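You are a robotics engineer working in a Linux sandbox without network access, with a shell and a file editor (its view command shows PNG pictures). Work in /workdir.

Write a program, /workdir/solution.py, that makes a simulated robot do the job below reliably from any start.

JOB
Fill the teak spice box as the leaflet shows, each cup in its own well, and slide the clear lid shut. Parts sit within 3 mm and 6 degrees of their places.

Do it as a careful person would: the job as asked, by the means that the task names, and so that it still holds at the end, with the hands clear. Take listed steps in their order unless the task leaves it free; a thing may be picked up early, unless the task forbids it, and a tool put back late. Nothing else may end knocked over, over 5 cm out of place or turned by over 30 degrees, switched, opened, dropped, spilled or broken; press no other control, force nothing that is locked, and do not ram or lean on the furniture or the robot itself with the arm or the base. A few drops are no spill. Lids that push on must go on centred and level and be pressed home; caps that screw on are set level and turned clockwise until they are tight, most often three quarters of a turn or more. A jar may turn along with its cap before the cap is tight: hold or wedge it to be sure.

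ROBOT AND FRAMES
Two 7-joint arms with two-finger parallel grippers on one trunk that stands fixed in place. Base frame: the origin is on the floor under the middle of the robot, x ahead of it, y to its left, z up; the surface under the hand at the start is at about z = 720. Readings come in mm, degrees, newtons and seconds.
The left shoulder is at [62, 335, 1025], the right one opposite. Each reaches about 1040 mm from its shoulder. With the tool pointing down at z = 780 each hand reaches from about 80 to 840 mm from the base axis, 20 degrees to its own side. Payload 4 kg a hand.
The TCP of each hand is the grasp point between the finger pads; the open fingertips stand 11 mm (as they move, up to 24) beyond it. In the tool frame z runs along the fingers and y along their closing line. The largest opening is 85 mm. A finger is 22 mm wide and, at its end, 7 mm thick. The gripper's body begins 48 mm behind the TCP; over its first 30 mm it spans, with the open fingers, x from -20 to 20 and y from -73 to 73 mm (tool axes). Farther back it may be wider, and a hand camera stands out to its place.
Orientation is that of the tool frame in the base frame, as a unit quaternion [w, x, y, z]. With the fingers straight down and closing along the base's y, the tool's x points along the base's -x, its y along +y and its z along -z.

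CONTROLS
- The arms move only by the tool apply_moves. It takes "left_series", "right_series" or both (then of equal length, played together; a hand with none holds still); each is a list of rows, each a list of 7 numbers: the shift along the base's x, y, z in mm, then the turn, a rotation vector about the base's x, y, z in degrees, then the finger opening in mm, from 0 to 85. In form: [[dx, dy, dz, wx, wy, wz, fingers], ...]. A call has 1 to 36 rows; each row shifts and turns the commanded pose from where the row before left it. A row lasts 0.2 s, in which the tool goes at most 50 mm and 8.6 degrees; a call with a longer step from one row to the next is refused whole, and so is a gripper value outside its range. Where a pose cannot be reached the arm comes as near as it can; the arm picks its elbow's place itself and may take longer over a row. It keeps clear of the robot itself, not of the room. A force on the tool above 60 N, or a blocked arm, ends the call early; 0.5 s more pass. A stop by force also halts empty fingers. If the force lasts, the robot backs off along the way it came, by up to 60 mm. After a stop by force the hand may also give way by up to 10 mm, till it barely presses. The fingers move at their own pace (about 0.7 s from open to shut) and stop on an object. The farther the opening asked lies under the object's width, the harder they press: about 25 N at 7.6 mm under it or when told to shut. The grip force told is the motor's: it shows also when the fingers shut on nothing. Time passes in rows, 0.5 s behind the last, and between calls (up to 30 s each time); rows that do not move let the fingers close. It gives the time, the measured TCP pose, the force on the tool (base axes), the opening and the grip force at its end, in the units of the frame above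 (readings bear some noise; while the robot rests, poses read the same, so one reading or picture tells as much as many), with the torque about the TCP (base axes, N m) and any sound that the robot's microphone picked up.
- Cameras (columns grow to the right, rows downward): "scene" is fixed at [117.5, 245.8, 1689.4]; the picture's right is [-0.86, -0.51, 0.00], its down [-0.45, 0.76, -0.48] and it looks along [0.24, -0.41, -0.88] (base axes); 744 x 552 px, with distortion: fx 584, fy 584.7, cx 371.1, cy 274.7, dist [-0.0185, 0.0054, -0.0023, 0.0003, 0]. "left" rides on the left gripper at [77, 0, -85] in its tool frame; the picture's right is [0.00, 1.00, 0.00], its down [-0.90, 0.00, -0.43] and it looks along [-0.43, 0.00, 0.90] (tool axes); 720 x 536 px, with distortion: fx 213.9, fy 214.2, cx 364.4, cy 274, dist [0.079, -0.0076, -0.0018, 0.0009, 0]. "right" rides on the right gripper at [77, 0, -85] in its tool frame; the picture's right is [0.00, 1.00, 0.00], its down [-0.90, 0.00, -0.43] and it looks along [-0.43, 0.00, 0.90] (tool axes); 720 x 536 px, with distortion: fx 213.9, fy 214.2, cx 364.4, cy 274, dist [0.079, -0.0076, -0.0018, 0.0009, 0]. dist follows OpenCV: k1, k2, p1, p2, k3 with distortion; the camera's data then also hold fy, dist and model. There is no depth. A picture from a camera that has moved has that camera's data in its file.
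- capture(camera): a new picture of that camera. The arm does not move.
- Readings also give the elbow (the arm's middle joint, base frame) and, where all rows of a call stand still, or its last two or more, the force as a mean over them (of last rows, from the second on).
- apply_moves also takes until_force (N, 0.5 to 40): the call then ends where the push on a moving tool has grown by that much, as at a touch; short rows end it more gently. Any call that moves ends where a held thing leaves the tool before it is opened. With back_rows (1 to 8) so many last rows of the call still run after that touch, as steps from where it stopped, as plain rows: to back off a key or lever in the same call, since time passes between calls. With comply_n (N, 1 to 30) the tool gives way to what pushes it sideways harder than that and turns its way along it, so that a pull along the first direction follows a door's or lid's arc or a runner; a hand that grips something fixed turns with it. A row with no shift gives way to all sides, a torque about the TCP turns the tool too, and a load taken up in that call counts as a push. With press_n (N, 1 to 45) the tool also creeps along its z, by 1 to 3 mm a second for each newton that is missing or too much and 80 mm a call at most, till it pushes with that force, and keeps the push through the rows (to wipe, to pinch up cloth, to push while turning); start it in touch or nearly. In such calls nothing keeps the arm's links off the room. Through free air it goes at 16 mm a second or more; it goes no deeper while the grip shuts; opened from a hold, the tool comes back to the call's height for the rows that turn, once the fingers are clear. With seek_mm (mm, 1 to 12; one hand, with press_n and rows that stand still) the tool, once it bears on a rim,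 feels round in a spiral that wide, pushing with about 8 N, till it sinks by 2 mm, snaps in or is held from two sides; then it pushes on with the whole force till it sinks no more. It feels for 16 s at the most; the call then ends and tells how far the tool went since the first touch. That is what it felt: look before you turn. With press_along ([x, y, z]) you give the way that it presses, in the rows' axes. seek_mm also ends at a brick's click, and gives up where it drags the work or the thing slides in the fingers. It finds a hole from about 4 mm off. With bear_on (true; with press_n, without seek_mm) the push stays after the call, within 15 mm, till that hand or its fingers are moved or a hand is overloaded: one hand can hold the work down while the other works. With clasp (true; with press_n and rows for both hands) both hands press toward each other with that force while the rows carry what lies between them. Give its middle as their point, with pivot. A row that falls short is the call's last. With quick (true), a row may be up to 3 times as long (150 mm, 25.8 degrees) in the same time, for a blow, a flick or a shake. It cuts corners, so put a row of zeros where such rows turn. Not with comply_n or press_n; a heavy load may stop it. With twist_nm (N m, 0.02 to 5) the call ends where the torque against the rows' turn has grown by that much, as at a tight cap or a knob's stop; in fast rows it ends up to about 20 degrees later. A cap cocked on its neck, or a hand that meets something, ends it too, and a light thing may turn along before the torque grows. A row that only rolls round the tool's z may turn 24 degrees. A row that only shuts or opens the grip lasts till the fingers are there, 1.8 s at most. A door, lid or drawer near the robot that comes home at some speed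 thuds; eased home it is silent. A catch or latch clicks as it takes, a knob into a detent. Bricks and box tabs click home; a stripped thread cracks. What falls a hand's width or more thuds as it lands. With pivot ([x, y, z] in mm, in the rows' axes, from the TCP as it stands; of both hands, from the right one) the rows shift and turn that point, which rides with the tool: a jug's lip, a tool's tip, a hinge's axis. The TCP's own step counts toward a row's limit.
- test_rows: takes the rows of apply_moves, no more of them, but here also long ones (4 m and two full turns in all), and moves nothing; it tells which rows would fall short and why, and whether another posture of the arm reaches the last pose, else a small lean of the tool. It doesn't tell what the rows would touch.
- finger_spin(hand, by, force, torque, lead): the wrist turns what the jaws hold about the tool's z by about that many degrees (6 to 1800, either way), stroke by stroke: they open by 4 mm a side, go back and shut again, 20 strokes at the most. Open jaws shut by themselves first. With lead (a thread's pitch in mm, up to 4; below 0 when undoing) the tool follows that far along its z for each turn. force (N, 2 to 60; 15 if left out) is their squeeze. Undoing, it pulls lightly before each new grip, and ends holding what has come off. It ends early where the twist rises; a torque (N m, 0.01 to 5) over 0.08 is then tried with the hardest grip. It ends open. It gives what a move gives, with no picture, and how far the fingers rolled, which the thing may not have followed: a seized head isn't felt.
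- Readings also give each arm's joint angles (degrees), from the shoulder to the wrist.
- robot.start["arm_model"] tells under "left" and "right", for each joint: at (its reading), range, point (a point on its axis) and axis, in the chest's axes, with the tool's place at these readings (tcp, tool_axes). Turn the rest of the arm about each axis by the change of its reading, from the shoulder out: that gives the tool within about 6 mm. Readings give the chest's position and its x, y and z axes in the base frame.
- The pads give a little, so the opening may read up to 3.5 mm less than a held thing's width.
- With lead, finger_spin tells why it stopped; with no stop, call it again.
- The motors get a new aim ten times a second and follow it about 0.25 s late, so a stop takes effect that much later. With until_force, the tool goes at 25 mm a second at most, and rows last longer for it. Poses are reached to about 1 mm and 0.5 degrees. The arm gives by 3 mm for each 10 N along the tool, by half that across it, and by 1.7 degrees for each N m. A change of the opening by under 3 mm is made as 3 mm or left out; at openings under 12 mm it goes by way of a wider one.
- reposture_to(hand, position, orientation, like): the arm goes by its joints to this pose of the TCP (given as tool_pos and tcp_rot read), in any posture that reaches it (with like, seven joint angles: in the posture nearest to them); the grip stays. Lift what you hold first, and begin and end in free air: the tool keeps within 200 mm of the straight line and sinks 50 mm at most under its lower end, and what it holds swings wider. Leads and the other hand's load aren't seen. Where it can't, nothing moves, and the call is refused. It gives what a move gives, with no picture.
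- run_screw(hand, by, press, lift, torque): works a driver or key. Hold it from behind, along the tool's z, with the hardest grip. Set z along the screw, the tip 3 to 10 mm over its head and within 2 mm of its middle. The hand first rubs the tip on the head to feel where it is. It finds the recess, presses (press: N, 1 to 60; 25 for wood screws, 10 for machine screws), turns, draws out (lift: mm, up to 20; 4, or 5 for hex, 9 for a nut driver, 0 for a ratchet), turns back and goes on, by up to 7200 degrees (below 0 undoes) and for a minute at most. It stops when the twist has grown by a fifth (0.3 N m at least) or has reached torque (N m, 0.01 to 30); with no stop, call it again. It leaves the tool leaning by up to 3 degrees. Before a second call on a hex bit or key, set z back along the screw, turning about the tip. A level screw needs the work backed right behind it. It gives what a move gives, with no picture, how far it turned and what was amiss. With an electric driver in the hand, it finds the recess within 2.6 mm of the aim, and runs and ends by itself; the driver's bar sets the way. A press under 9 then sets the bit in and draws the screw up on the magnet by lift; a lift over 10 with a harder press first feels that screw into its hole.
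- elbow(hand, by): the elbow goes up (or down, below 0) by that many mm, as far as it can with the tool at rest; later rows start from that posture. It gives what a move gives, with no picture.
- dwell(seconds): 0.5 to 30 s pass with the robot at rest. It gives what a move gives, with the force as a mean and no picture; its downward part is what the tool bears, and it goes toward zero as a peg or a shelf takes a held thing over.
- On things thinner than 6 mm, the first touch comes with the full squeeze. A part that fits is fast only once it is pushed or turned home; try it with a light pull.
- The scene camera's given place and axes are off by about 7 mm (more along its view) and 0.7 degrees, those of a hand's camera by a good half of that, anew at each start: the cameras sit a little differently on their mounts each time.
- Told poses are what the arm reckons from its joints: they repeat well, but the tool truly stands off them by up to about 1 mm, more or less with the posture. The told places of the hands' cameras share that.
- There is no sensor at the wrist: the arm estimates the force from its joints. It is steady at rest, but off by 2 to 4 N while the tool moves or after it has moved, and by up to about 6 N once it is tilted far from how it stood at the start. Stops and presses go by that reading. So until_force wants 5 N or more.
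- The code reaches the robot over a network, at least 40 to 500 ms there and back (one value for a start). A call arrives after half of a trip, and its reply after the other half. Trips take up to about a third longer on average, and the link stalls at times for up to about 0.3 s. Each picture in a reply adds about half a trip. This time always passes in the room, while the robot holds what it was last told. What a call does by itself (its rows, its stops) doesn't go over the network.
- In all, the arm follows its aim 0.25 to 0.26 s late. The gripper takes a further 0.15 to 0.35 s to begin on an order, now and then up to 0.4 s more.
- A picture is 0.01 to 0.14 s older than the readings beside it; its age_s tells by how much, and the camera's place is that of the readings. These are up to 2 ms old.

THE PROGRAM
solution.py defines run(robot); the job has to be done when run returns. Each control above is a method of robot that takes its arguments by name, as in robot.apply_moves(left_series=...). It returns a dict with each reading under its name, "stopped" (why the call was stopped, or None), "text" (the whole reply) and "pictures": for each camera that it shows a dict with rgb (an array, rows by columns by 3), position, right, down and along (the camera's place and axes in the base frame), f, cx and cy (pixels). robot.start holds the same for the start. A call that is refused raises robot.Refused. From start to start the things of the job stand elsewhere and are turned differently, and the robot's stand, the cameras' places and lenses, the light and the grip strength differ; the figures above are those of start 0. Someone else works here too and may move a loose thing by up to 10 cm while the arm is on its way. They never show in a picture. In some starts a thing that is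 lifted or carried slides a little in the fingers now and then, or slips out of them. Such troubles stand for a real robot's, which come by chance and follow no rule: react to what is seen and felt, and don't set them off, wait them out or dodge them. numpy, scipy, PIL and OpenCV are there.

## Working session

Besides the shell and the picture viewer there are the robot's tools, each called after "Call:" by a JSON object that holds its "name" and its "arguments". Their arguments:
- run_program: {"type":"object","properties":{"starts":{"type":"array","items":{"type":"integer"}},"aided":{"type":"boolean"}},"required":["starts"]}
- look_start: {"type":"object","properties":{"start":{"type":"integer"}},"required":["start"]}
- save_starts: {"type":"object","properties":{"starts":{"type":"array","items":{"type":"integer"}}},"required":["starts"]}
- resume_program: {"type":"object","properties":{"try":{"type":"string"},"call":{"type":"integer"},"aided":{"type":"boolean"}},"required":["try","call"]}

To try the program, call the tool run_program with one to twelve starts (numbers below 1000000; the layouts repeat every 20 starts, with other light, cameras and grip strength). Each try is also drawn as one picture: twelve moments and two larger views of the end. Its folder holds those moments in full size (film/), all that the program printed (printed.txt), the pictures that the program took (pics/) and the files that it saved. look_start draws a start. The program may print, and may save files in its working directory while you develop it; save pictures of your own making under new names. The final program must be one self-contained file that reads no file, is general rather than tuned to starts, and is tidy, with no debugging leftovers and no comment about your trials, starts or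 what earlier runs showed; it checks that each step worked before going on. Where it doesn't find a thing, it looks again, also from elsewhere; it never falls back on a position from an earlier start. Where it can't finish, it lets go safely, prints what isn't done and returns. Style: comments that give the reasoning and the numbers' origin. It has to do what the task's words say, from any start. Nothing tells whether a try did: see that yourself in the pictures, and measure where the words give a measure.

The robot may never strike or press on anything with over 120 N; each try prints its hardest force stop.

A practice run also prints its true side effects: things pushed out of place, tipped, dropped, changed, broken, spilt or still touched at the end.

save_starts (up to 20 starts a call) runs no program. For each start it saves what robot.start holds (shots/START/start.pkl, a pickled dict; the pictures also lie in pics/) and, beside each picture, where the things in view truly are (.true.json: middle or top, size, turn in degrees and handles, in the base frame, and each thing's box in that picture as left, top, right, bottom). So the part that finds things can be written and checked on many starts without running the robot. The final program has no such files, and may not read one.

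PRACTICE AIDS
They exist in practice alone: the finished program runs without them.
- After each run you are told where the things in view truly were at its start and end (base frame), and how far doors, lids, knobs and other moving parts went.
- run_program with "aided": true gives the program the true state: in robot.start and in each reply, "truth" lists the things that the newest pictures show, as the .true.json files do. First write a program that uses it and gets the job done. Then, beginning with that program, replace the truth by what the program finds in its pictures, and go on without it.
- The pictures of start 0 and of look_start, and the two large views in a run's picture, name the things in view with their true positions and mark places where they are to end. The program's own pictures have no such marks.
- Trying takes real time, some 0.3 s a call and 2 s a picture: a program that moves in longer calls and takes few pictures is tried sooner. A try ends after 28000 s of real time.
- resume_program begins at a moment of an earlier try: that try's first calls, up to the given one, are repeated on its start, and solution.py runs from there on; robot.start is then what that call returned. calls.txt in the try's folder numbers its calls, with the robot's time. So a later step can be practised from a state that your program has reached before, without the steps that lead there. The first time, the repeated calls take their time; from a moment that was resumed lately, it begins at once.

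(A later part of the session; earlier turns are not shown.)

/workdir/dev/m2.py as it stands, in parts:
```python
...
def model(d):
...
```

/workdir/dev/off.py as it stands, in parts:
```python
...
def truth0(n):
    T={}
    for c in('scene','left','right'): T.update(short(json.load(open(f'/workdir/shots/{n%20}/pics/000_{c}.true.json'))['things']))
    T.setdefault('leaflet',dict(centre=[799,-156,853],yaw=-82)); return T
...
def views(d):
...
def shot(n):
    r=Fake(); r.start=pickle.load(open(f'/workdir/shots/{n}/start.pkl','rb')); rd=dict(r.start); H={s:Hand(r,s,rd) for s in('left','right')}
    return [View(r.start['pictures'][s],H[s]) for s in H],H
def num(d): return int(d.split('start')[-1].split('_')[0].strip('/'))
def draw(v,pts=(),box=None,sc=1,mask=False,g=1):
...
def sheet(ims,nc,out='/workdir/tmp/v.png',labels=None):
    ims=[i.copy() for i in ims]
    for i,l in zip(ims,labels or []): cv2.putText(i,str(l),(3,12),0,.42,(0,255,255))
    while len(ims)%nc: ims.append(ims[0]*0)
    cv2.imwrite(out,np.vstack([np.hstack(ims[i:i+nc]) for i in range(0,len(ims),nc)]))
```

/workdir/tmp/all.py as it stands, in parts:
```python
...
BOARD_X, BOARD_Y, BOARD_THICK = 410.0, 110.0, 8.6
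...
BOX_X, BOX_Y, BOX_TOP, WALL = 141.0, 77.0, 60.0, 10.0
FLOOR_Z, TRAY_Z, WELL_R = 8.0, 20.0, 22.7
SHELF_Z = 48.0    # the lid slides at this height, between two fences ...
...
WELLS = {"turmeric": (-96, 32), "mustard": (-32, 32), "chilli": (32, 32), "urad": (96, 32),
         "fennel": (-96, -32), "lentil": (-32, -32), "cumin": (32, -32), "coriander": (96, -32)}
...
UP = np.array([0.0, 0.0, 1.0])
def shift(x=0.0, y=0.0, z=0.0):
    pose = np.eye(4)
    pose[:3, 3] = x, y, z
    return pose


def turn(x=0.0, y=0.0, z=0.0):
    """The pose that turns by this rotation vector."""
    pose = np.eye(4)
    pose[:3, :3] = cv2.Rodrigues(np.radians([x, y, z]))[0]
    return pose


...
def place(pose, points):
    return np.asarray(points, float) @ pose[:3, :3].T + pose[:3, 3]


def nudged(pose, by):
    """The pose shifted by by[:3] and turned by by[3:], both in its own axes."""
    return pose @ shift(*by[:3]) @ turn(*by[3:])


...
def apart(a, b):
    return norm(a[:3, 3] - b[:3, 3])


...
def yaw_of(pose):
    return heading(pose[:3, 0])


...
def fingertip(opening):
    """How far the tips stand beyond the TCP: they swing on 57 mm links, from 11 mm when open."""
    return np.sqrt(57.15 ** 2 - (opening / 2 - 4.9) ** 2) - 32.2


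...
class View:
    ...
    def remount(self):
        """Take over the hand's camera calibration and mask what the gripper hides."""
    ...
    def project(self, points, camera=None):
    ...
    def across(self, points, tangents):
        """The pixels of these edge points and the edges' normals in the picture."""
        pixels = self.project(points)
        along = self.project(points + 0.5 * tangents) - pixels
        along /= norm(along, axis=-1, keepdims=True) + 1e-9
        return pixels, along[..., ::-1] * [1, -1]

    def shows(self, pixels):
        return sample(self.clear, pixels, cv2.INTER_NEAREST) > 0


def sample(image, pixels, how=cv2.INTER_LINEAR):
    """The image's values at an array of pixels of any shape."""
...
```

View /workdir/tmp/v.png

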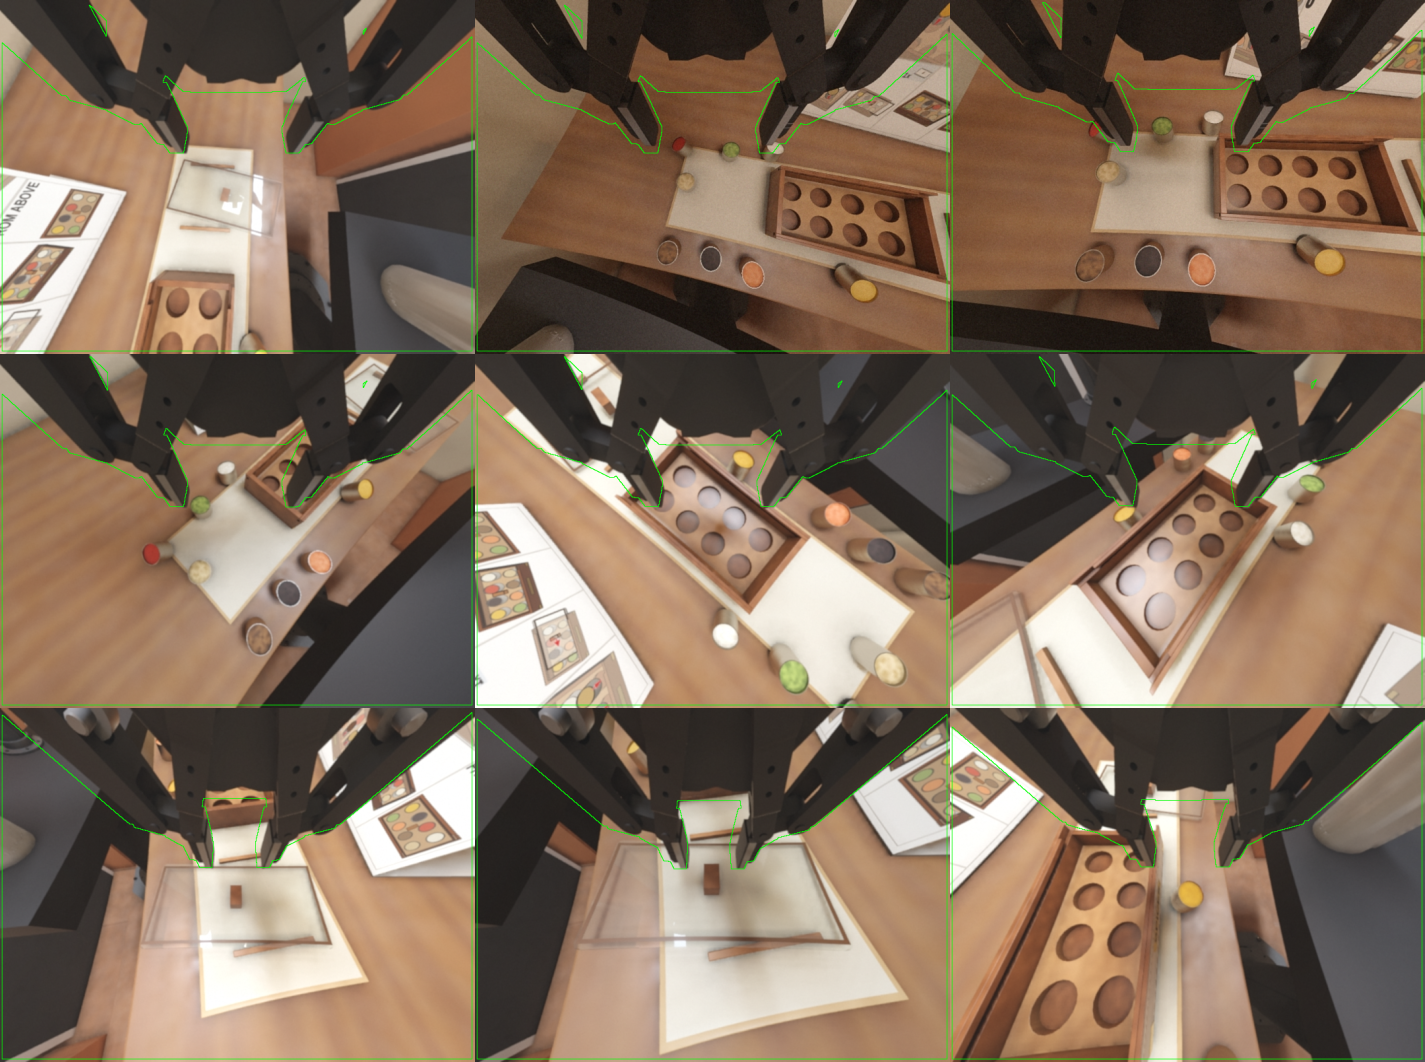

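```bash
cd /workdir/dev; cat > p2_vision.py <<'EOF'
# ---------------------------------------------------------------------------- edge models
# A model is an array with a row for each edge point: its place, the edge's direction, and the
# direction toward the darker side (zero where glare or the background may turn that round).

def line(start, end, spacing=8.0, dark=(0, 0, 0)):
    start, end = np.array(start, float), np.array(end, float)
    count = max(int(norm(end - start) / spacing), 2)
    share = (np.arange(count)[:, None] + 0.5) / count
    along = (end - start) / norm(end - start)
    return np.hstack([start + share * (end - start), np.tile([*along, *dark], (count, 1))])


def circle(x, y, z, radius, count):
    at = np.arange(count) * 2 * np.pi / count
    out = np.column_stack([np.cos(at), np.sin(at), 0 * at])
    return np.hstack([[x, y, z] + radius * out, np.cross(UP, out), 0 * out])


def rectangle(x, y, z, spacing=8.0, dark_outward=0):
    return np.vstack([edge for s in (-1, 1) for edge in (
        line((-x, s * y, z), (x, s * y, z), spacing, (0, s * dark_outward, 0)),
        line((s * x, -y, z), (s * x, y, z), spacing, (s * dark_outward, 0, 0)))])


def across_box(x, z, spacing=8.0):
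    return line((x, WALL - BOX_Y, z), (x, BOX_Y - WALL, z), spacing)


# What looks the same from both ends of the box, and what tells the ends apart.
BOX_PLAIN = np.vstack(
    [circle(x, y, TRAY_Z, WELL_R, 24) for x, y in WELLS.values()]
    + [rectangle(BOX_X - WALL, BOX_Y - WALL, TRAY_Z)]
    + [line((-BOX_X, y, BOX_TOP), (BOX_X, y, BOX_TOP), 6) for y in (-BOX_Y, BOX_Y)])
BOX_ENDS = np.vstack([across_box(-BOX_X, BOX_TOP, 4), across_box(WALL - BOX_X, BOX_TOP),
                      across_box(BOX_X, SHELF_Z, 4), across_box(BOX_X - WALL, SHELF_Z)])
BOX_EDGES = np.vstack([BOX_PLAIN, BOX_ENDS])
BOX_BLOCKS = np.array([  # low and high corners of the tray and the four walls
    [(-BOX_X, -BOX_Y, 0), (BOX_X, BOX_Y, TRAY_Z)],
    [(-BOX_X, -BOX_Y, 0), (WALL - BOX_X, BOX_Y, BOX_TOP)],
    [(BOX_X - WALL, -BOX_Y, 0), (BOX_X, BOX_Y, SHELF_Z)],
    [(-BOX_X, -BOX_Y, 0), (BOX_X, WALL - BOX_Y, BOX_TOP)],
    [(-BOX_X, BOX_Y - WALL, 0), (BOX_X, BOX_Y, BOX_TOP)]])

BOARD_EDGES = rectangle(BOARD_X - 3, BOARD_Y - 3, 0, 12)  # halfway across its thin wooden border


def pad_edges(opening):
    """The outline of the two finger pads as their own camera sees it, in the tool frame."""
    y, z = opening / 2, fingertip(opening)
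    return np.vstack([edge for s in (-1, 1) for edge in (
        line((-11, s * y, z - 28), (-11, s * y, z - 2), 2, (0, s, 0)),
        line((-9, s * y, z), (9, s * y, z), 1.5, (0, s, 0)),
        line((11, s * (y + 1), z), (11, s * (y + 6), z), 0.7, (0, 0, -1)))])


# ---------------------------------------------------------------------------- finding and fitting

def edge_field(views, xs, ys, z):
    """Edges as seen on the level z, as cos and sin of twice their direction.

    Each view's edges count for 1 at the most. Only what really lies at that height falls on
    the same place in all the views and adds up.
    """
    grid = np.stack([*np.meshgrid(xs, ys), np.full((len(ys), len(xs)), z)], -1)
    field, count = np.zeros((2, *grid.shape[:2]), np.float32), 0.5
    for view in views:
        pixels = view.project(grid)
        steep = norm(grid[..., :2] - view.eye[:2], axis=-1) < 1.8 * (view.eye[2] - z)
        seen = cv2.erode((view.shows(pixels) & steep).astype(np.uint8), np.ones((3, 3), np.uint8))
        gy, gx = np.gradient(sample(view.tone, pixels), axis=(0, 1))
        xx, yy, xy = (gx * gx).sum(-1), (gy * gy).sum(-1), (gx * gy).sum(-1)
        field += np.stack([yy - xx, -2 * xy]) * seen / (xx + yy + 0.08 ** 2)
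        count = count + seen
    return [cv2.GaussianBlur((part / count).astype(np.float32), (0, 0), 0.7) for part in field]


def sweep(views, model, z, area, cell, yaws):
    """Try the level model at every place of the area (x from, x to, y from, y to) and yaw.

    Gives the grid's xs and ys, and for each place the best score and its yaw.
    """
    pad = int(norm(model[:, :2], axis=1).max() / cell) + 2
    xs, ys = (np.arange(low - pad * cell, high + pad * cell, cell)
              for low, high in (area[:2], area[2:]))
    layers = [(model[model[:, 2] == level], edge_field(views, xs, ys, z + level))
              for level in np.unique(model[:, 2])]
    best, best_yaw = np.full((2, len(ys), len(xs)), -1.0)
    for yaw in yaws:
        score = 0
        for edges, field in layers:
            ix, iy, _ = (np.rint(place(turn(z=yaw), edges[:, :3]) / cell).astype(int) + pad).T
            twice = 2 * (np.arctan2(edges[:, 4], edges[:, 3]) + np.radians(yaw))
            for part, weights in zip(field, (np.cos(twice), np.sin(twice))):
                kernel = np.zeros((2 * pad + 1, 2 * pad + 1), np.float32)
                np.add.at(kernel, (iy, ix), weights / len(model))
                score = score + cv2.filter2D(part, -1, kernel, borderType=cv2.BORDER_CONSTANT)
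        best_yaw[score > best] = yaw
        best = np.maximum(best, score)
    return xs[pad:-pad], ys[pad:-pad], best[pad:-pad, pad:-pad], best_yaw[pad:-pad, pad:-pad]


def find(views, model, z, area, cell, yaws):
    """The best pose of the sweep, and its score."""
    xs, ys, score, yaw = sweep(views, model, z, area, cell, yaws)
    iy, ix = np.unravel_index(score.argmax(), score.shape)
    return shift(xs[ix], ys[iy], z) @ turn(z=yaw[iy, ix]), score[iy, ix]


def around(pose, reach):
    x, y = pose[:2, 3]
    return x - reach, x + reach, y - reach, y + reach


def behind_blocks(points, eye, blocks):
    """Which points a block hides from the eye; all in one frame."""
    toward = eye - points + 1e-9
    hidden = np.zeros(len(points), bool)
    for low, high in blocks:
        a, b = (low + 0.5 - points) / toward, (high - 0.5 - points) / toward
        hidden |= np.maximum(np.minimum(a, b).max(1), 0) < np.maximum(a, b).min(1)
    return hidden


class Match:
    """Where a view shows the edges of a model, sought within some pixels of where they should be."""

    def __init__(self, view, model, pose, reach, blocks=()):
        points = place(pose, model[:, :3])
        pixels, normals = view.across(points, model[:, 3:6] @ pose[:3, :3].T)
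        darker = view.project(points + 0.5 * model[:, 6:] @ pose[:3, :3].T) - pixels
        sense = -np.sign((darker * normals).sum(1))[:, None]
        offsets = np.arange(-reach - 1, reach + 1.1, 0.5)
        profile = sample(view.tone, pixels[:, None] + offsets[:, None] * normals[:, None],
                         cv2.INTER_CUBIC)
        rise, offsets = profile[:, 2:] - profile[:, :-2], offsets[2:-2]
        strength = np.where(sense == 0, norm(rise, axis=2), sense * rise.sum(2) / np.sqrt(3))
        before, here, after = strength[:, :-2], strength[:, 1:-1], strength[:, 2:]
        # The strongest peak wins, with a bias toward the near ones; 0.03 is above the grain.
        merit = ((here > before) & (here >= after) & (here > 0.03)) * here
        pick = np.arange(len(model)), (merit * np.exp(-(offsets / reach) ** 2)).argmax(1)
        bend = np.minimum(before[pick] - 2 * here[pick] + after[pick], -1e-6)
        offset = offsets[pick[1]] + np.clip(0.5 * (before[pick] - after[pick]) / bend, -1, 1) * 0.5
        in_sight = np.ones(len(model), bool)
        if blocks is not None:  # None is for the gripper itself, which nothing hides
            eye = place(inv(pose), view.eye)
            in_sight = view.shows(pixels) & ~behind_blocks(model[:, :3], eye, blocks)
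        keep = in_sight & (merit[pick] > 0)
        self.view, self.points, self.normals = view, model[keep, :3], normals[keep]
        self.pixels = (pixels + offset[:, None] * normals)[keep]
        self.in_sight, self.close = in_sight.sum(), (keep & (abs(offset) < 0.8)).sum()

    def misfit(self, pose, camera=None):
        pixels = self.view.project(place(pose, self.points), camera)
        return ((pixels - self.pixels) * self.normals).sum(1)


def support(views, model, pose, blocks=()):
    """The share of the model's edges in sight that the views show in their places."""
    matches = [Match(view, model, pose, 3, blocks) for view in views]
    return sum(m.close for m in matches) / (sum(m.in_sight for m in matches) + 10)


def solve(misfits, spread):
    """Robust least squares from zero; spread is how far each unknown is expected to go."""
    spread = np.array(spread, float)
    result = least_squares(lambda x: np.concatenate([*misfits(x * spread), x]),
                           np.zeros(len(spread)), loss="soft_l1", f_scale=0.5, max_nfev=30)
    return result.x * spread


LEVEL = (10, 10, 1, 0, 0, 5)  # the spread of a thing that stands flat on a known surface


def fit(views, model, pose, spread=LEVEL, blocks=(), reaches=(6, 4, 3, 2, 2)):
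    """Pull the model's pose onto the edges in the views."""
    for reach in reaches:
        matches = [Match(view, model, pose, reach, blocks) for view in views]
        pose = nudged(pose, solve(lambda x: [m.misfit(nudged(pose, x)) for m in matches], spread))
    return pose


def calibrate(hand, views, box=None, pads=True):
    """Find how the hand's camera really sits; gives the box's pose, fitted along with it.

    The finger pads alone fix the camera's place, which is off by up to 12 mm (30 pixels).
    The box, level and seen from several sides, then fixes its axes.
    """
    rough = box is None
    spread = [5] * 3 + [0.1 if rough else 1] * 3 + [10, 10, 3, 0, 0, 5]
    for reach in (32, 24, 12, 6, 3) if rough else (6, 4, 3, 2, 2):
        fingers = [Match(v, pad_edges(v.opening), v.tool, reach, None) for v in views if pads]
        walls = [] if rough else [Match(v, BOX_PLAIN, box, reach, BOX_BLOCKS) for v in views]

        def misfits(x):
            error = hand.mount_error + x[:6]
            return ([m.misfit(m.view.tool, nudged(m.view.told, error)) for m in fingers]
                    + [m.misfit(nudged(box, x[6:]), nudged(m.view.told, error)) for m in walls])

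        change = solve(misfits, spread)
        hand.mount_error = hand.mount_error + change[:6]
        box = None if rough else nudged(box, change[6:])
        for view in views:
            view.remount()
    return box


EOF
cat > t1.py <<'EOF'
from off import *
for d in sorted(glob.glob('../runs/007_*')):
    V,H=views(d); T=truth0(num(d)); t=time.time()
    for s in H:
        calibrate(H[s],[v for v in V[:8] if v.hand is H[s]]); print(d,s,'rough',H[s].mount_error)
    t1=time.time()
    box,sc=find(V[:8],BOX_PLAIN,728.6,(280,620,-480,100),3,np.arange(0,180,2.))
    print('  find',box[:3,3],yaw_of(box),sc,T['box']['centre'],T['box']['yaw'],round(t1-t,1),round(time.time()-t1,1))
    for s in('right','left'):
        b=calibrate(H[s],[v for v in V[:8] if v.hand is H[s]],box); print('  pads+box',s,H[s].mount_error,b[:3,3],round(yaw_of(b),2))
        if s=='right':
            vs=[v for v in V if v.hand is H[s]]
            b=calibrate(H[s],vs,b,False); print('  box only',s,H[s].mount_error,b[:3,3],round(yaw_of(b),2),'ends',[round(support(V[6:8],BOX_ENDS,b@turn(z=a),BOX_BLOCKS),2) for a in(0,180)])
            for v in (V[2],V[10]):
                m=Match(v,pad_edges(v.opening),v.tool,4,None); r=m.misfit(v.tool); P=m.points
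                print('     pad res',v.opening,np.array([np.median(r[(np.sign(P[:,1])==s)&k]) for s in(-1,1) for k in(P[:,0]==-11,abs(P[:,0])<11,P[:,0]==11)]))
EOF
python3 t1.py
```

```text
../runs/007_start23 left rough [ 2.05  5.59  1.88  2.53 -0.02 -0.24]
../runs/007_start23 right rough [ 2.04  6.19  0.35  4.96  0.22 -0.11]
  find [ 442.  -162.   728.6] 96.00000000000001 0.30090853571891785 [451.0, -159.0, 759.0] -85.0 0.4 1.0
  pads+box right [ 3.31  4.24  0.95  3.92 -0.36 -0.1 ] [ 443.16 -162.82  729.12] 95.4
  box only right [ 1.34 -8.33 10.17  0.94 -0.02 -1.02] [ 443.02 -164.29  716.65] 95.42 ends [np.float64(0.09), np.float64(0.51)]
     pad res 85.2 [ 1.19  0.49  0.65  3.85 -1.11  0.33]
     pad res 58.4 [-3.49  3.12 -0.91  1.6  -2.13 -0.42]
  pads+box left [ 1.04  2.97  2.75  0.53  0.31 -0.66] [ 452.16 -159.98  727.48] 94.98
../runs/007_start26 left rough [-3.98 -0.83 -1.3   0.18  0.08 -0.5 ]
../runs/007_start26 right rough [-1.79  5.93 -2.93  3.25  0.14 -0.01]
  find [ 394.  -198.   728.6] 88.0 0.40635666251182556 [391.0, -200.0, 759.0] -93.0 0.3 1.1
  pads+box right [-2.3   4.56 -2.84  2.53  0.31 -0.19] [ 396.07 -195.16  726.43] 87.84
  box only right [ -1.29   3.09 -11.79   1.08   0.28  -0.93] [ 393.81 -198.79  736.16] 88.79 ends [np.float64(0.05), np.float64(0.4)]
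     pad res 85.2 [ 0.2  -3.83   nan   nan   nan   nan]
     pad res 57.9 [0.27 1.45 1.37  nan  nan  nan]
  pads+box left [-3.91  0.4  -1.67  0.33  0.05 -0.41] [ 391.36 -200.21  726.64] 87.58
../runs/007_start29 left rough [1.96 2.73 3.55 0.52 0.1  0.18]
../runs/007_start29 right rough [ 3.05  7.65 -5.24  4.    0.22 -0.38]
  find [ 457.  -132.   728.6] 96.00000000000001 0.3490259051322937 [458.0, -133.0, 759.0] -85.0 0.3 1.0
  pads+box right [ 2.92  7.14 -4.94  3.6   0.33 -0.23] [ 456.02 -134.25  735.68] 96.43
  box only right [ 5.4   2.48 -2.28  2.38 -0.06 -1.03] [ 454.87 -134.63  730.43] 96.9 ends [np.float64(0.13), np.float64(0.14)]
     pad res 85.2 [ 3.    0.3   1.69 -2.09  1.17 -4.06]
     pad res 58.0 [ 2.52 -0.28 -2.04  0.34  2.14 -3.15]
  pads+box left [ 2.33  2.56  3.57 -0.09 -0.1   0.13] [ 459.48 -133.37  728.27] 95.13
../runs/007_start32 left rough [ 0.08 -1.31 -0.03  0.43  0.06  0.44]
../runs/007_start32 right rough [2.67 5.5  4.11 4.73 0.07 0.27]
  find [ 451.  -225.   728.6] 18.0 0.27633652091026306 [456.0, -228.0, 759.0] 17.0 0.3 1.0
  pads+box right [ 3.9   5.    4.54  4.35 -0.35  0.71] [ 450.01 -225.26  729.39] 17.21
  box only right [12.79 -6.39 25.22  2.65 -1.49 -0.6 ] [ 451.41 -225.91  698.9 ] 17.58 ends [np.float64(0.05), np.float64(0.2)]
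     pad res 85.2 [ 0.25 -1.29  2.03   nan  0.1   1.65]
     pad res 57.9 [ 0.49 -0.48  0.2  -1.95  2.7    nan]
  pads+box left [ 0.02 -0.78  0.15 -0.03  0.06  0.27] [ 455.47 -228.6   726.6 ] 17.36
../runs/007_start36 left rough [-0.92 -1.44  1.66  0.08  0.24 -0.18]
../runs/007_start36 right rough [ 2.57 13.45 -6.27  5.45  0.09 -0.35]
  find [ 460.  -138.   728.6] 96.00000000000001 0.292177677154541 [459.0, -136.0, 759.0] -84.0 0.3 1.0
  pads+box right [ 2.73 12.83 -6.11  5.14  0.02 -0.31] [ 459.08 -142.39  731.17] 95.53
  box only right [-3.28  3.73 25.2   5.21  0.28  0.46] [ 459.21 -138.23  699.89] 93.99 ends [np.float64(0.1), np.float64(0.11)]
     pad res 85.3 [ 0.26 -0.34  0.51 -0.25  1.62   nan]
     pad res 58.0 [-0.22 -0.4  -0.25  1.27 -0.68 -3.61]
  pads+box left [-0.83 -1.05  1.4  -0.07  0.35  0.24] [ 459.25 -136.94  728.74] 96.21
../runs/007_start38 left rough [-0.45  1.41  2.7   0.42  0.12  0.32]
../runs/007_start38 right rough [ 0.6   2.36 -2.7   0.23 -0.4   0.45]
  find [469.  -96.  728.6] 178.0 0.5506154894828796 [470.0, -95.0, 759.0] 178.0 0.3 1.0
  pads+box right [-0.14  2.82 -2.93  0.27 -0.17  0.11] [469.73 -95.14 727.83] 177.79
  box only right [ 0.08  2.28 -3.33  0.17 -0.19 -0.08] [469.88 -95.28 728.18] 177.96 ends [np.float64(0.88), np.float64(0.23)]
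     pad res 85.0 [-0.08 -0.08 -3.31  0.53  0.55 -3.04]
     pad res 58.5 [-0.48  0.38 -2.48  1.59  0.24  1.08]
  pads+box left [-0.95  1.46  2.67 -0.05  0.29  0.14] [471.63 -95.74 727.7 ] 178.03
numpy/_core/fromnumeric.py:3860: RuntimeWarning: Mean of empty slice.
  return _methods._mean(a, axis=axis, dtype=dtype,
numpy/_core/_methods.py:144: RuntimeWarning: invalid value encountered in scalar divide
  ret = ret.dtype.type(ret / rcount)
```

```bash
cd /workdir/dev; python3 -c "
from off import *
V,H=views('../runs/007_start36')
for v in V[:9]:
    M=inv(v.tool)@v.told; print(v.hand.side,M[:3,3],M[:3,2],v.opening)
vs=[v for v in V[:8] if v.hand.side=='right']
calibrate(H['right'],vs)
ims=[draw(v,[place(v.tool,pad_edges(v.opening)[:,:3])],box=(200,270,320,130),sc=2,g=.6) for v in vs[:3]]
vs=[v for v in V[:8] if v.hand.side=='left']
calibrate(H['left'],vs)
ims+=[draw(v,[place(v.tool,pad_edges(v.opening)[:,:3])],box=(200,270,320,130),sc=2,g=.6) for v in vs[:1]]
sheet(ims,2)
for n in range(20):
    V,H=shot(n)
    for v in V: calibrate(v.hand,[v])
    print(n,H['left'].mount_error,H['right'].mount_error)
"
```

```text
left [ 77.13  -0.2  -84.75] [-0.43 -0.    0.9 ] 85.3
right [ 76.5   0.1 -84.6] [-0.43 -0.    0.9 ] 85.3
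right [ 75.94   0.11 -84.65] [-0.43  0.    0.9 ] 85.3
left [ 76.36   0.26 -85.14] [-0.43 -0.    0.9 ] 85.3
left [ 78.51   0.51 -84.79] [-0.44 -0.    0.9 ] 85.3
right [ 76.53   0.43 -84.5 ] [-0.43 -0.    0.9 ] 85.3
right [ 76.33   0.28 -84.6 ] [-0.43  0.    0.9 ] 85.3
right [ 76.55  -0.21 -84.45] [-0.43  0.    0.9 ] 85.3
right [ 76.68   0.36 -84.62] [-0.43 -0.    0.9 ] 43.9
0 [ 1.21  2.01 -3.99  0.07  0.   -0.05] [ 0.67 -5.76 -0.13  0.01 -0.02 -0.89]
1 [ 2.31  1.78  2.55  0.08  0.01 -0.04] [ 0.08 -0.22  5.51  0.07 -0.04 -0.59]
2 [2.32 4.04 4.2  0.08 0.07 0.11] [ 4.76 -1.22 -2.37  0.07  0.02  0.01]
3 [-1.07 -3.06  2.4   0.08  0.02  0.08] [ 1.23 -1.51 -1.46  0.08 -0.01 -0.07]
4 [ 2.92  0.78 10.89  0.07  0.05 -0.11] [-0.87  3.97 -4.05  0.08  0.01  0.06]
5 [ 4.01  0.28  1.26  0.07  0.03 -0.01] [-2.1  -2.27 -7.69  0.    0.08 -0.48]
6 [-3.31  3.76 -0.55  0.09 -0.01 -0.  ] [-0.02  1.27 -3.89  0.05  0.01  0.63]
7 [2.1  2.12 6.59 0.07 0.02 0.05] [-2.58  2.52 -2.32 -0.04  0.02  0.26]
8 [1.2  4.68 5.89 0.08 0.04 0.02] [ 0.   -3.49  1.42  0.05 -0.08 -0.7 ]
9 [-1.41 -1.15  1.79  0.02  0.09  0.03] [ 0.64 -3.21  1.38  0.05  0.02  0.48]
10 [ 2.14  0.51  2.98  0.02  0.02 -0.34] [-0.7  -0.48 10.63  0.03 -0.17  0.95]
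11 [ 4.13  3.86  3.34  0.06 -0.01 -0.11] [-2.04 -2.53  1.7   0.07 -0.01  0.06]
12 [ 4.39  1.53  1.49  0.05  0.02 -0.05] [-1.75 -4.26 -1.95  0.03  0.2   0.63]
13 [ 2.36  2.15 -7.07  0.08  0.02  0.02] [  2.65  -7.09 -16.66   0.01  -0.1   -0.32]
14 [ 0.18 -0.67  2.46  0.08  0.02  0.05] [-1.45  1.28  3.5   0.09 -0.03 -0.06]
15 [ 3.3   2.76 -4.47  0.07 -0.03 -0.09] [-0.35 -0.35 -1.33  0.09 -0.03 -0.13]
16 [1.53 0.34 0.4  0.08 0.03 0.06] [ 0.55 -2.72  2.43  0.02 -0.26 -0.48]
17 [  0.79  -2.14 -12.95   0.07   0.02   0.02] [-1.65 -7.33 -2.45  0.05  0.03  0.03]
18 [ 0.8   2.7  -4.8   0.07 -0.02 -0.12] [-2.87 -0.15  2.71  0.09  0.01  0.06]
19 [-0.29 -2.29  3.15  0.08  0.01  0.05] [ 0.12 -0.91  7.11  0.06 -0.01 -0.05]
```

View /workdir/tmp/v.png

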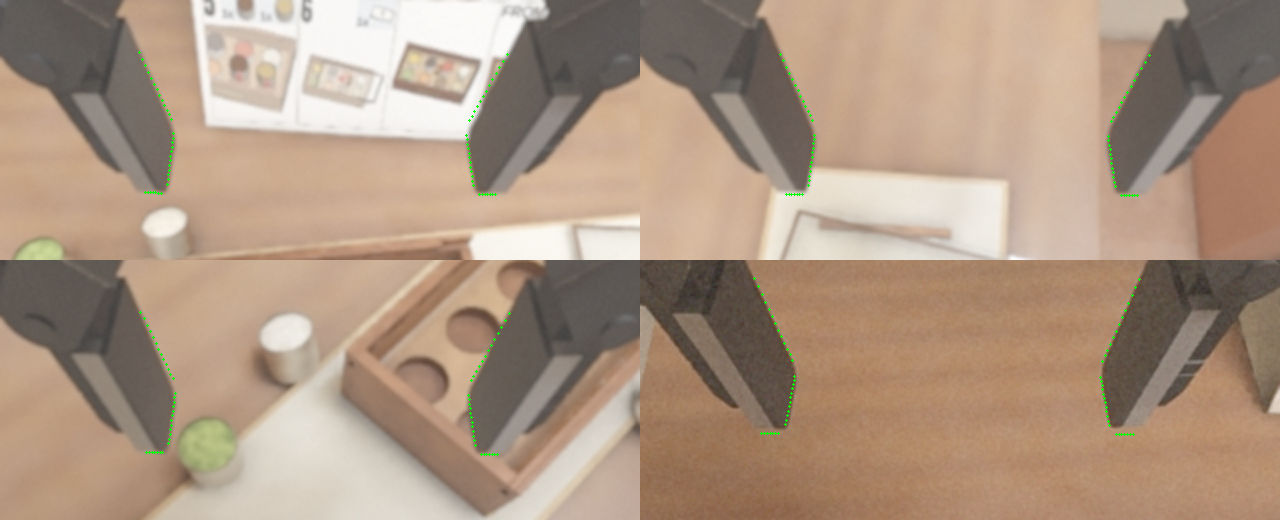

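```bash
cd /workdir/dev; python3 - <<'EOF'
s=open('p2_vision.py').read()
a=s.index('def solve('); b=s.index('LEVEL =')
s=s[:a]+'''def solve(misfits, spread):
    """Robust least squares from zero; spread is how far each unknown is expected to go."""
    def residuals(x):
        off = np.concatenate(misfits(x * spread)) / 0.6  # Cauchy's loss: a pixel off counts little
        return np.concatenate([np.sign(off) * np.sqrt(np.log1p(off * off)), x])

    spread = np.array(spread, float)
    return least_squares(residuals, np.zeros(len(spread)), max_nfev=30).x * spread


'''+s[b:]
open('p2_vision.py','w').write(s)
EOF
cat > t2.py <<'EOF'
from off import *
for d in sorted(glob.glob('../runs/007_*')):
    V,H=views(d); T=truth0(num(d))
    for s in ('right','left'):
        vs=[v for v in V if v.hand is H[s]]
        if len(vs)<5: continue
        calibrate(H[s],vs[:1]); H[s].mount_error[1]+=1.5
        b=shift(*T['box']['centre'][:2],728.6)@turn(z=T['box']['yaw'])
        for k in range(2): b=calibrate(H[s],vs,b,False)
        print(d[-7:],s,'box only',H[s].mount_error,b[:3,3],round(yaw_of(b),2),T['box']['centre'],'sup',round(support(vs,BOX_PLAIN,b,BOX_BLOCKS),2))
        for op in(85,58):
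            R=[];
            for v in vs:
                if abs(v.opening-op)<2:
                    m=Match(v,pad_edges(v.opening),v.tool,7,None); r=m.misfit(v.tool); P=m.points
                    # residual in mm along x (long edge), z (tip edges)
                    D=np.where((P[:,0]==-11)[:,None],[1,0,0],np.where((P[:,0]==11)[:,None],[0,0,1],np.c_[0*r,np.sign(P[:,1]),0*r]))
                    m.points=P+D; R.append(np.c_[P,-r/(m.misfit(v.tool)-r)])
            R=np.vstack(R); P=R
            print('     pad mm (long:x, tipside:y, tip:z)',op,np.array([np.median(R[(np.sign(P[:,1])==s)&k,3]) for s in(-1,1) for k in(P[:,0]==-11,abs(P[:,0])<11,P[:,0]==11)]))
EOF
python3 t2.py 2>&1 | grep -v -i warn
```

```text
  return _methods._mean(a, axis=axis, dtype=dtype,
  ret = ret.dtype.type(ret / rcount)
start23 right box only [ 1.81 -1.13  2.25  0.23  0.33  0.09] [ 450.95 -160.02  728.74] -85.44 [451.0, -159.0, 759.0] sup 0.91
     pad mm (long:x, tipside:y, tip:z) 85 [ 0.65  0.35 -3.6  -0.03  0.2  -4.04]
     pad mm (long:x, tipside:y, tip:z) 58 [ 2.43  0.93 -4.28 -1.04 -0.1  -4.76]
start23 left box only [ 0.93  2.03  0.61  0.44  0.35 -0.72] [ 451.41 -159.99  729.16] -84.95 [451.0, -159.0, 759.0] sup 0.95
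     pad mm (long:x, tipside:y, tip:z) 85 [ 1.58  0.85 -3.56  2.04  0.7  -2.72]
     pad mm (long:x, tipside:y, tip:z) 58 [ 0.47  0.2  -3.71  2.82  0.74 -3.75]
start26 right box only [-1.03  2.38 -2.61  0.52 -0.09  0.31] [ 390.66 -199.68  729.6 ] -92.53 [391.0, -200.0, 759.0] sup 0.9
     pad mm (long:x, tipside:y, tip:z) 85 [ 0.04  0.31 -5.03  0.26  0.52 -5.48]
     pad mm (long:x, tipside:y, tip:z) 58 [-0.08  0.39 -6.16  1.01  0.9  -6.14]
start29 right box only [ 3.66  0.73 -4.6  -0.14  0.08 -0.14] [ 458.66 -132.44  729.08] -84.83 [458.0, -133.0, 759.0] sup 0.83
     pad mm (long:x, tipside:y, tip:z) 85 [ 0.66  0.32 -3.91  1.42  0.56 -4.23]
     pad mm (long:x, tipside:y, tip:z) 58 [ 0.79  0.53 -2.73  1.28  0.53 -4.77]
start29 left box only [-1.94  5.02  3.52  0.25  0.23 -0.05] [ 461.8  -136.    727.07] -84.59 [458.0, -133.0, 759.0] sup 0.97
     pad mm (long:x, tipside:y, tip:z) 85 [ 4.8   3.61  1.09 -7.43 -3.12  2.73]
     pad mm (long:x, tipside:y, tip:z) 58 [ 9.11  3.9   5.89  2.21 -3.67   nan]
start32 right box only [ 2.15 -0.95  5.73  0.19  0.09  0.27] [ 454.99 -228.3   729.34] 17.17 [456.0, -228.0, 759.0] sup 0.91
     pad mm (long:x, tipside:y, tip:z) 85 [ 1.49  0.95 -4.29 -0.86 -0.16 -4.35]
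     pad mm (long:x, tipside:y, tip:z) 58 [ 2.03  0.7  -3.94 -0.27  0.13 -4.65]
start32 left box only [-0.86 -2.75  3.93 -0.11 -0.04  0.42] [ 454.45 -229.88  722.99] 17.12 [456.0, -228.0, 759.0] sup 0.97
     pad mm (long:x, tipside:y, tip:z) 85 [ 2.68 -0.68  0.16 -2.4  -3.01  0.37]
     pad mm (long:x, tipside:y, tip:z) 58 [ 3.11 -0.07 -1.09 -3.9  -2.22 -0.41]
start36 right box only [ 3.52  4.64 -5.09  0.16 -0.15 -0.25] [ 459.66 -135.98  729.66] -83.77 [459.0, -136.0, 759.0] sup 0.85
     pad mm (long:x, tipside:y, tip:z) 85 [-0.46  0.03 -4.98  1.17  0.85 -4.86]
     pad mm (long:x, tipside:y, tip:z) 58 [ 0.12  0.35 -5.73  1.32  0.76 -5.85]
start36 left box only [-0.24  1.12 -9.53  0.02  0.64 -0.03] [ 458.88 -135.19  738.7 ] -83.44 [459.0, -136.0, 759.0] sup 0.95
     pad mm (long:x, tipside:y, tip:z) 85 [-0.16  3.3  -1.96  5.9  -0.49  1.77]
     pad mm (long:x, tipside:y, tip:z) 58 [-0.94  1.64  0.68  7.17  4.4   0.47]
start38 right box only [ 0.06  2.27 -3.35  0.17 -0.18 -0.09] [469.9  -95.27 728.22] 177.97 [470.0, -95.0, 759.0] sup 0.92
     pad mm (long:x, tipside:y, tip:z) 85 [-0.09 -0.11 -3.61  1.13  0.43  0.32]
     pad mm (long:x, tipside:y, tip:z) 58 [ 1.05  0.05 -2.97  0.62  0.   -2.98]
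start38 left box only [-1.45  1.31 -4.8  -0.    0.44 -0.17] [470.67 -96.14 734.3 ] 178.4 [470.0, -95.0, 759.0] sup 0.92
     pad mm (long:x, tipside:y, tip:z) 85 [ 3.17  3.02 -6.73  3.71  3.01 -5.64]
     pad mm (long:x, tipside:y, tip:z) 58 [ 2.24  1.62 -4.99  3.71  1.96 -5.99]
```

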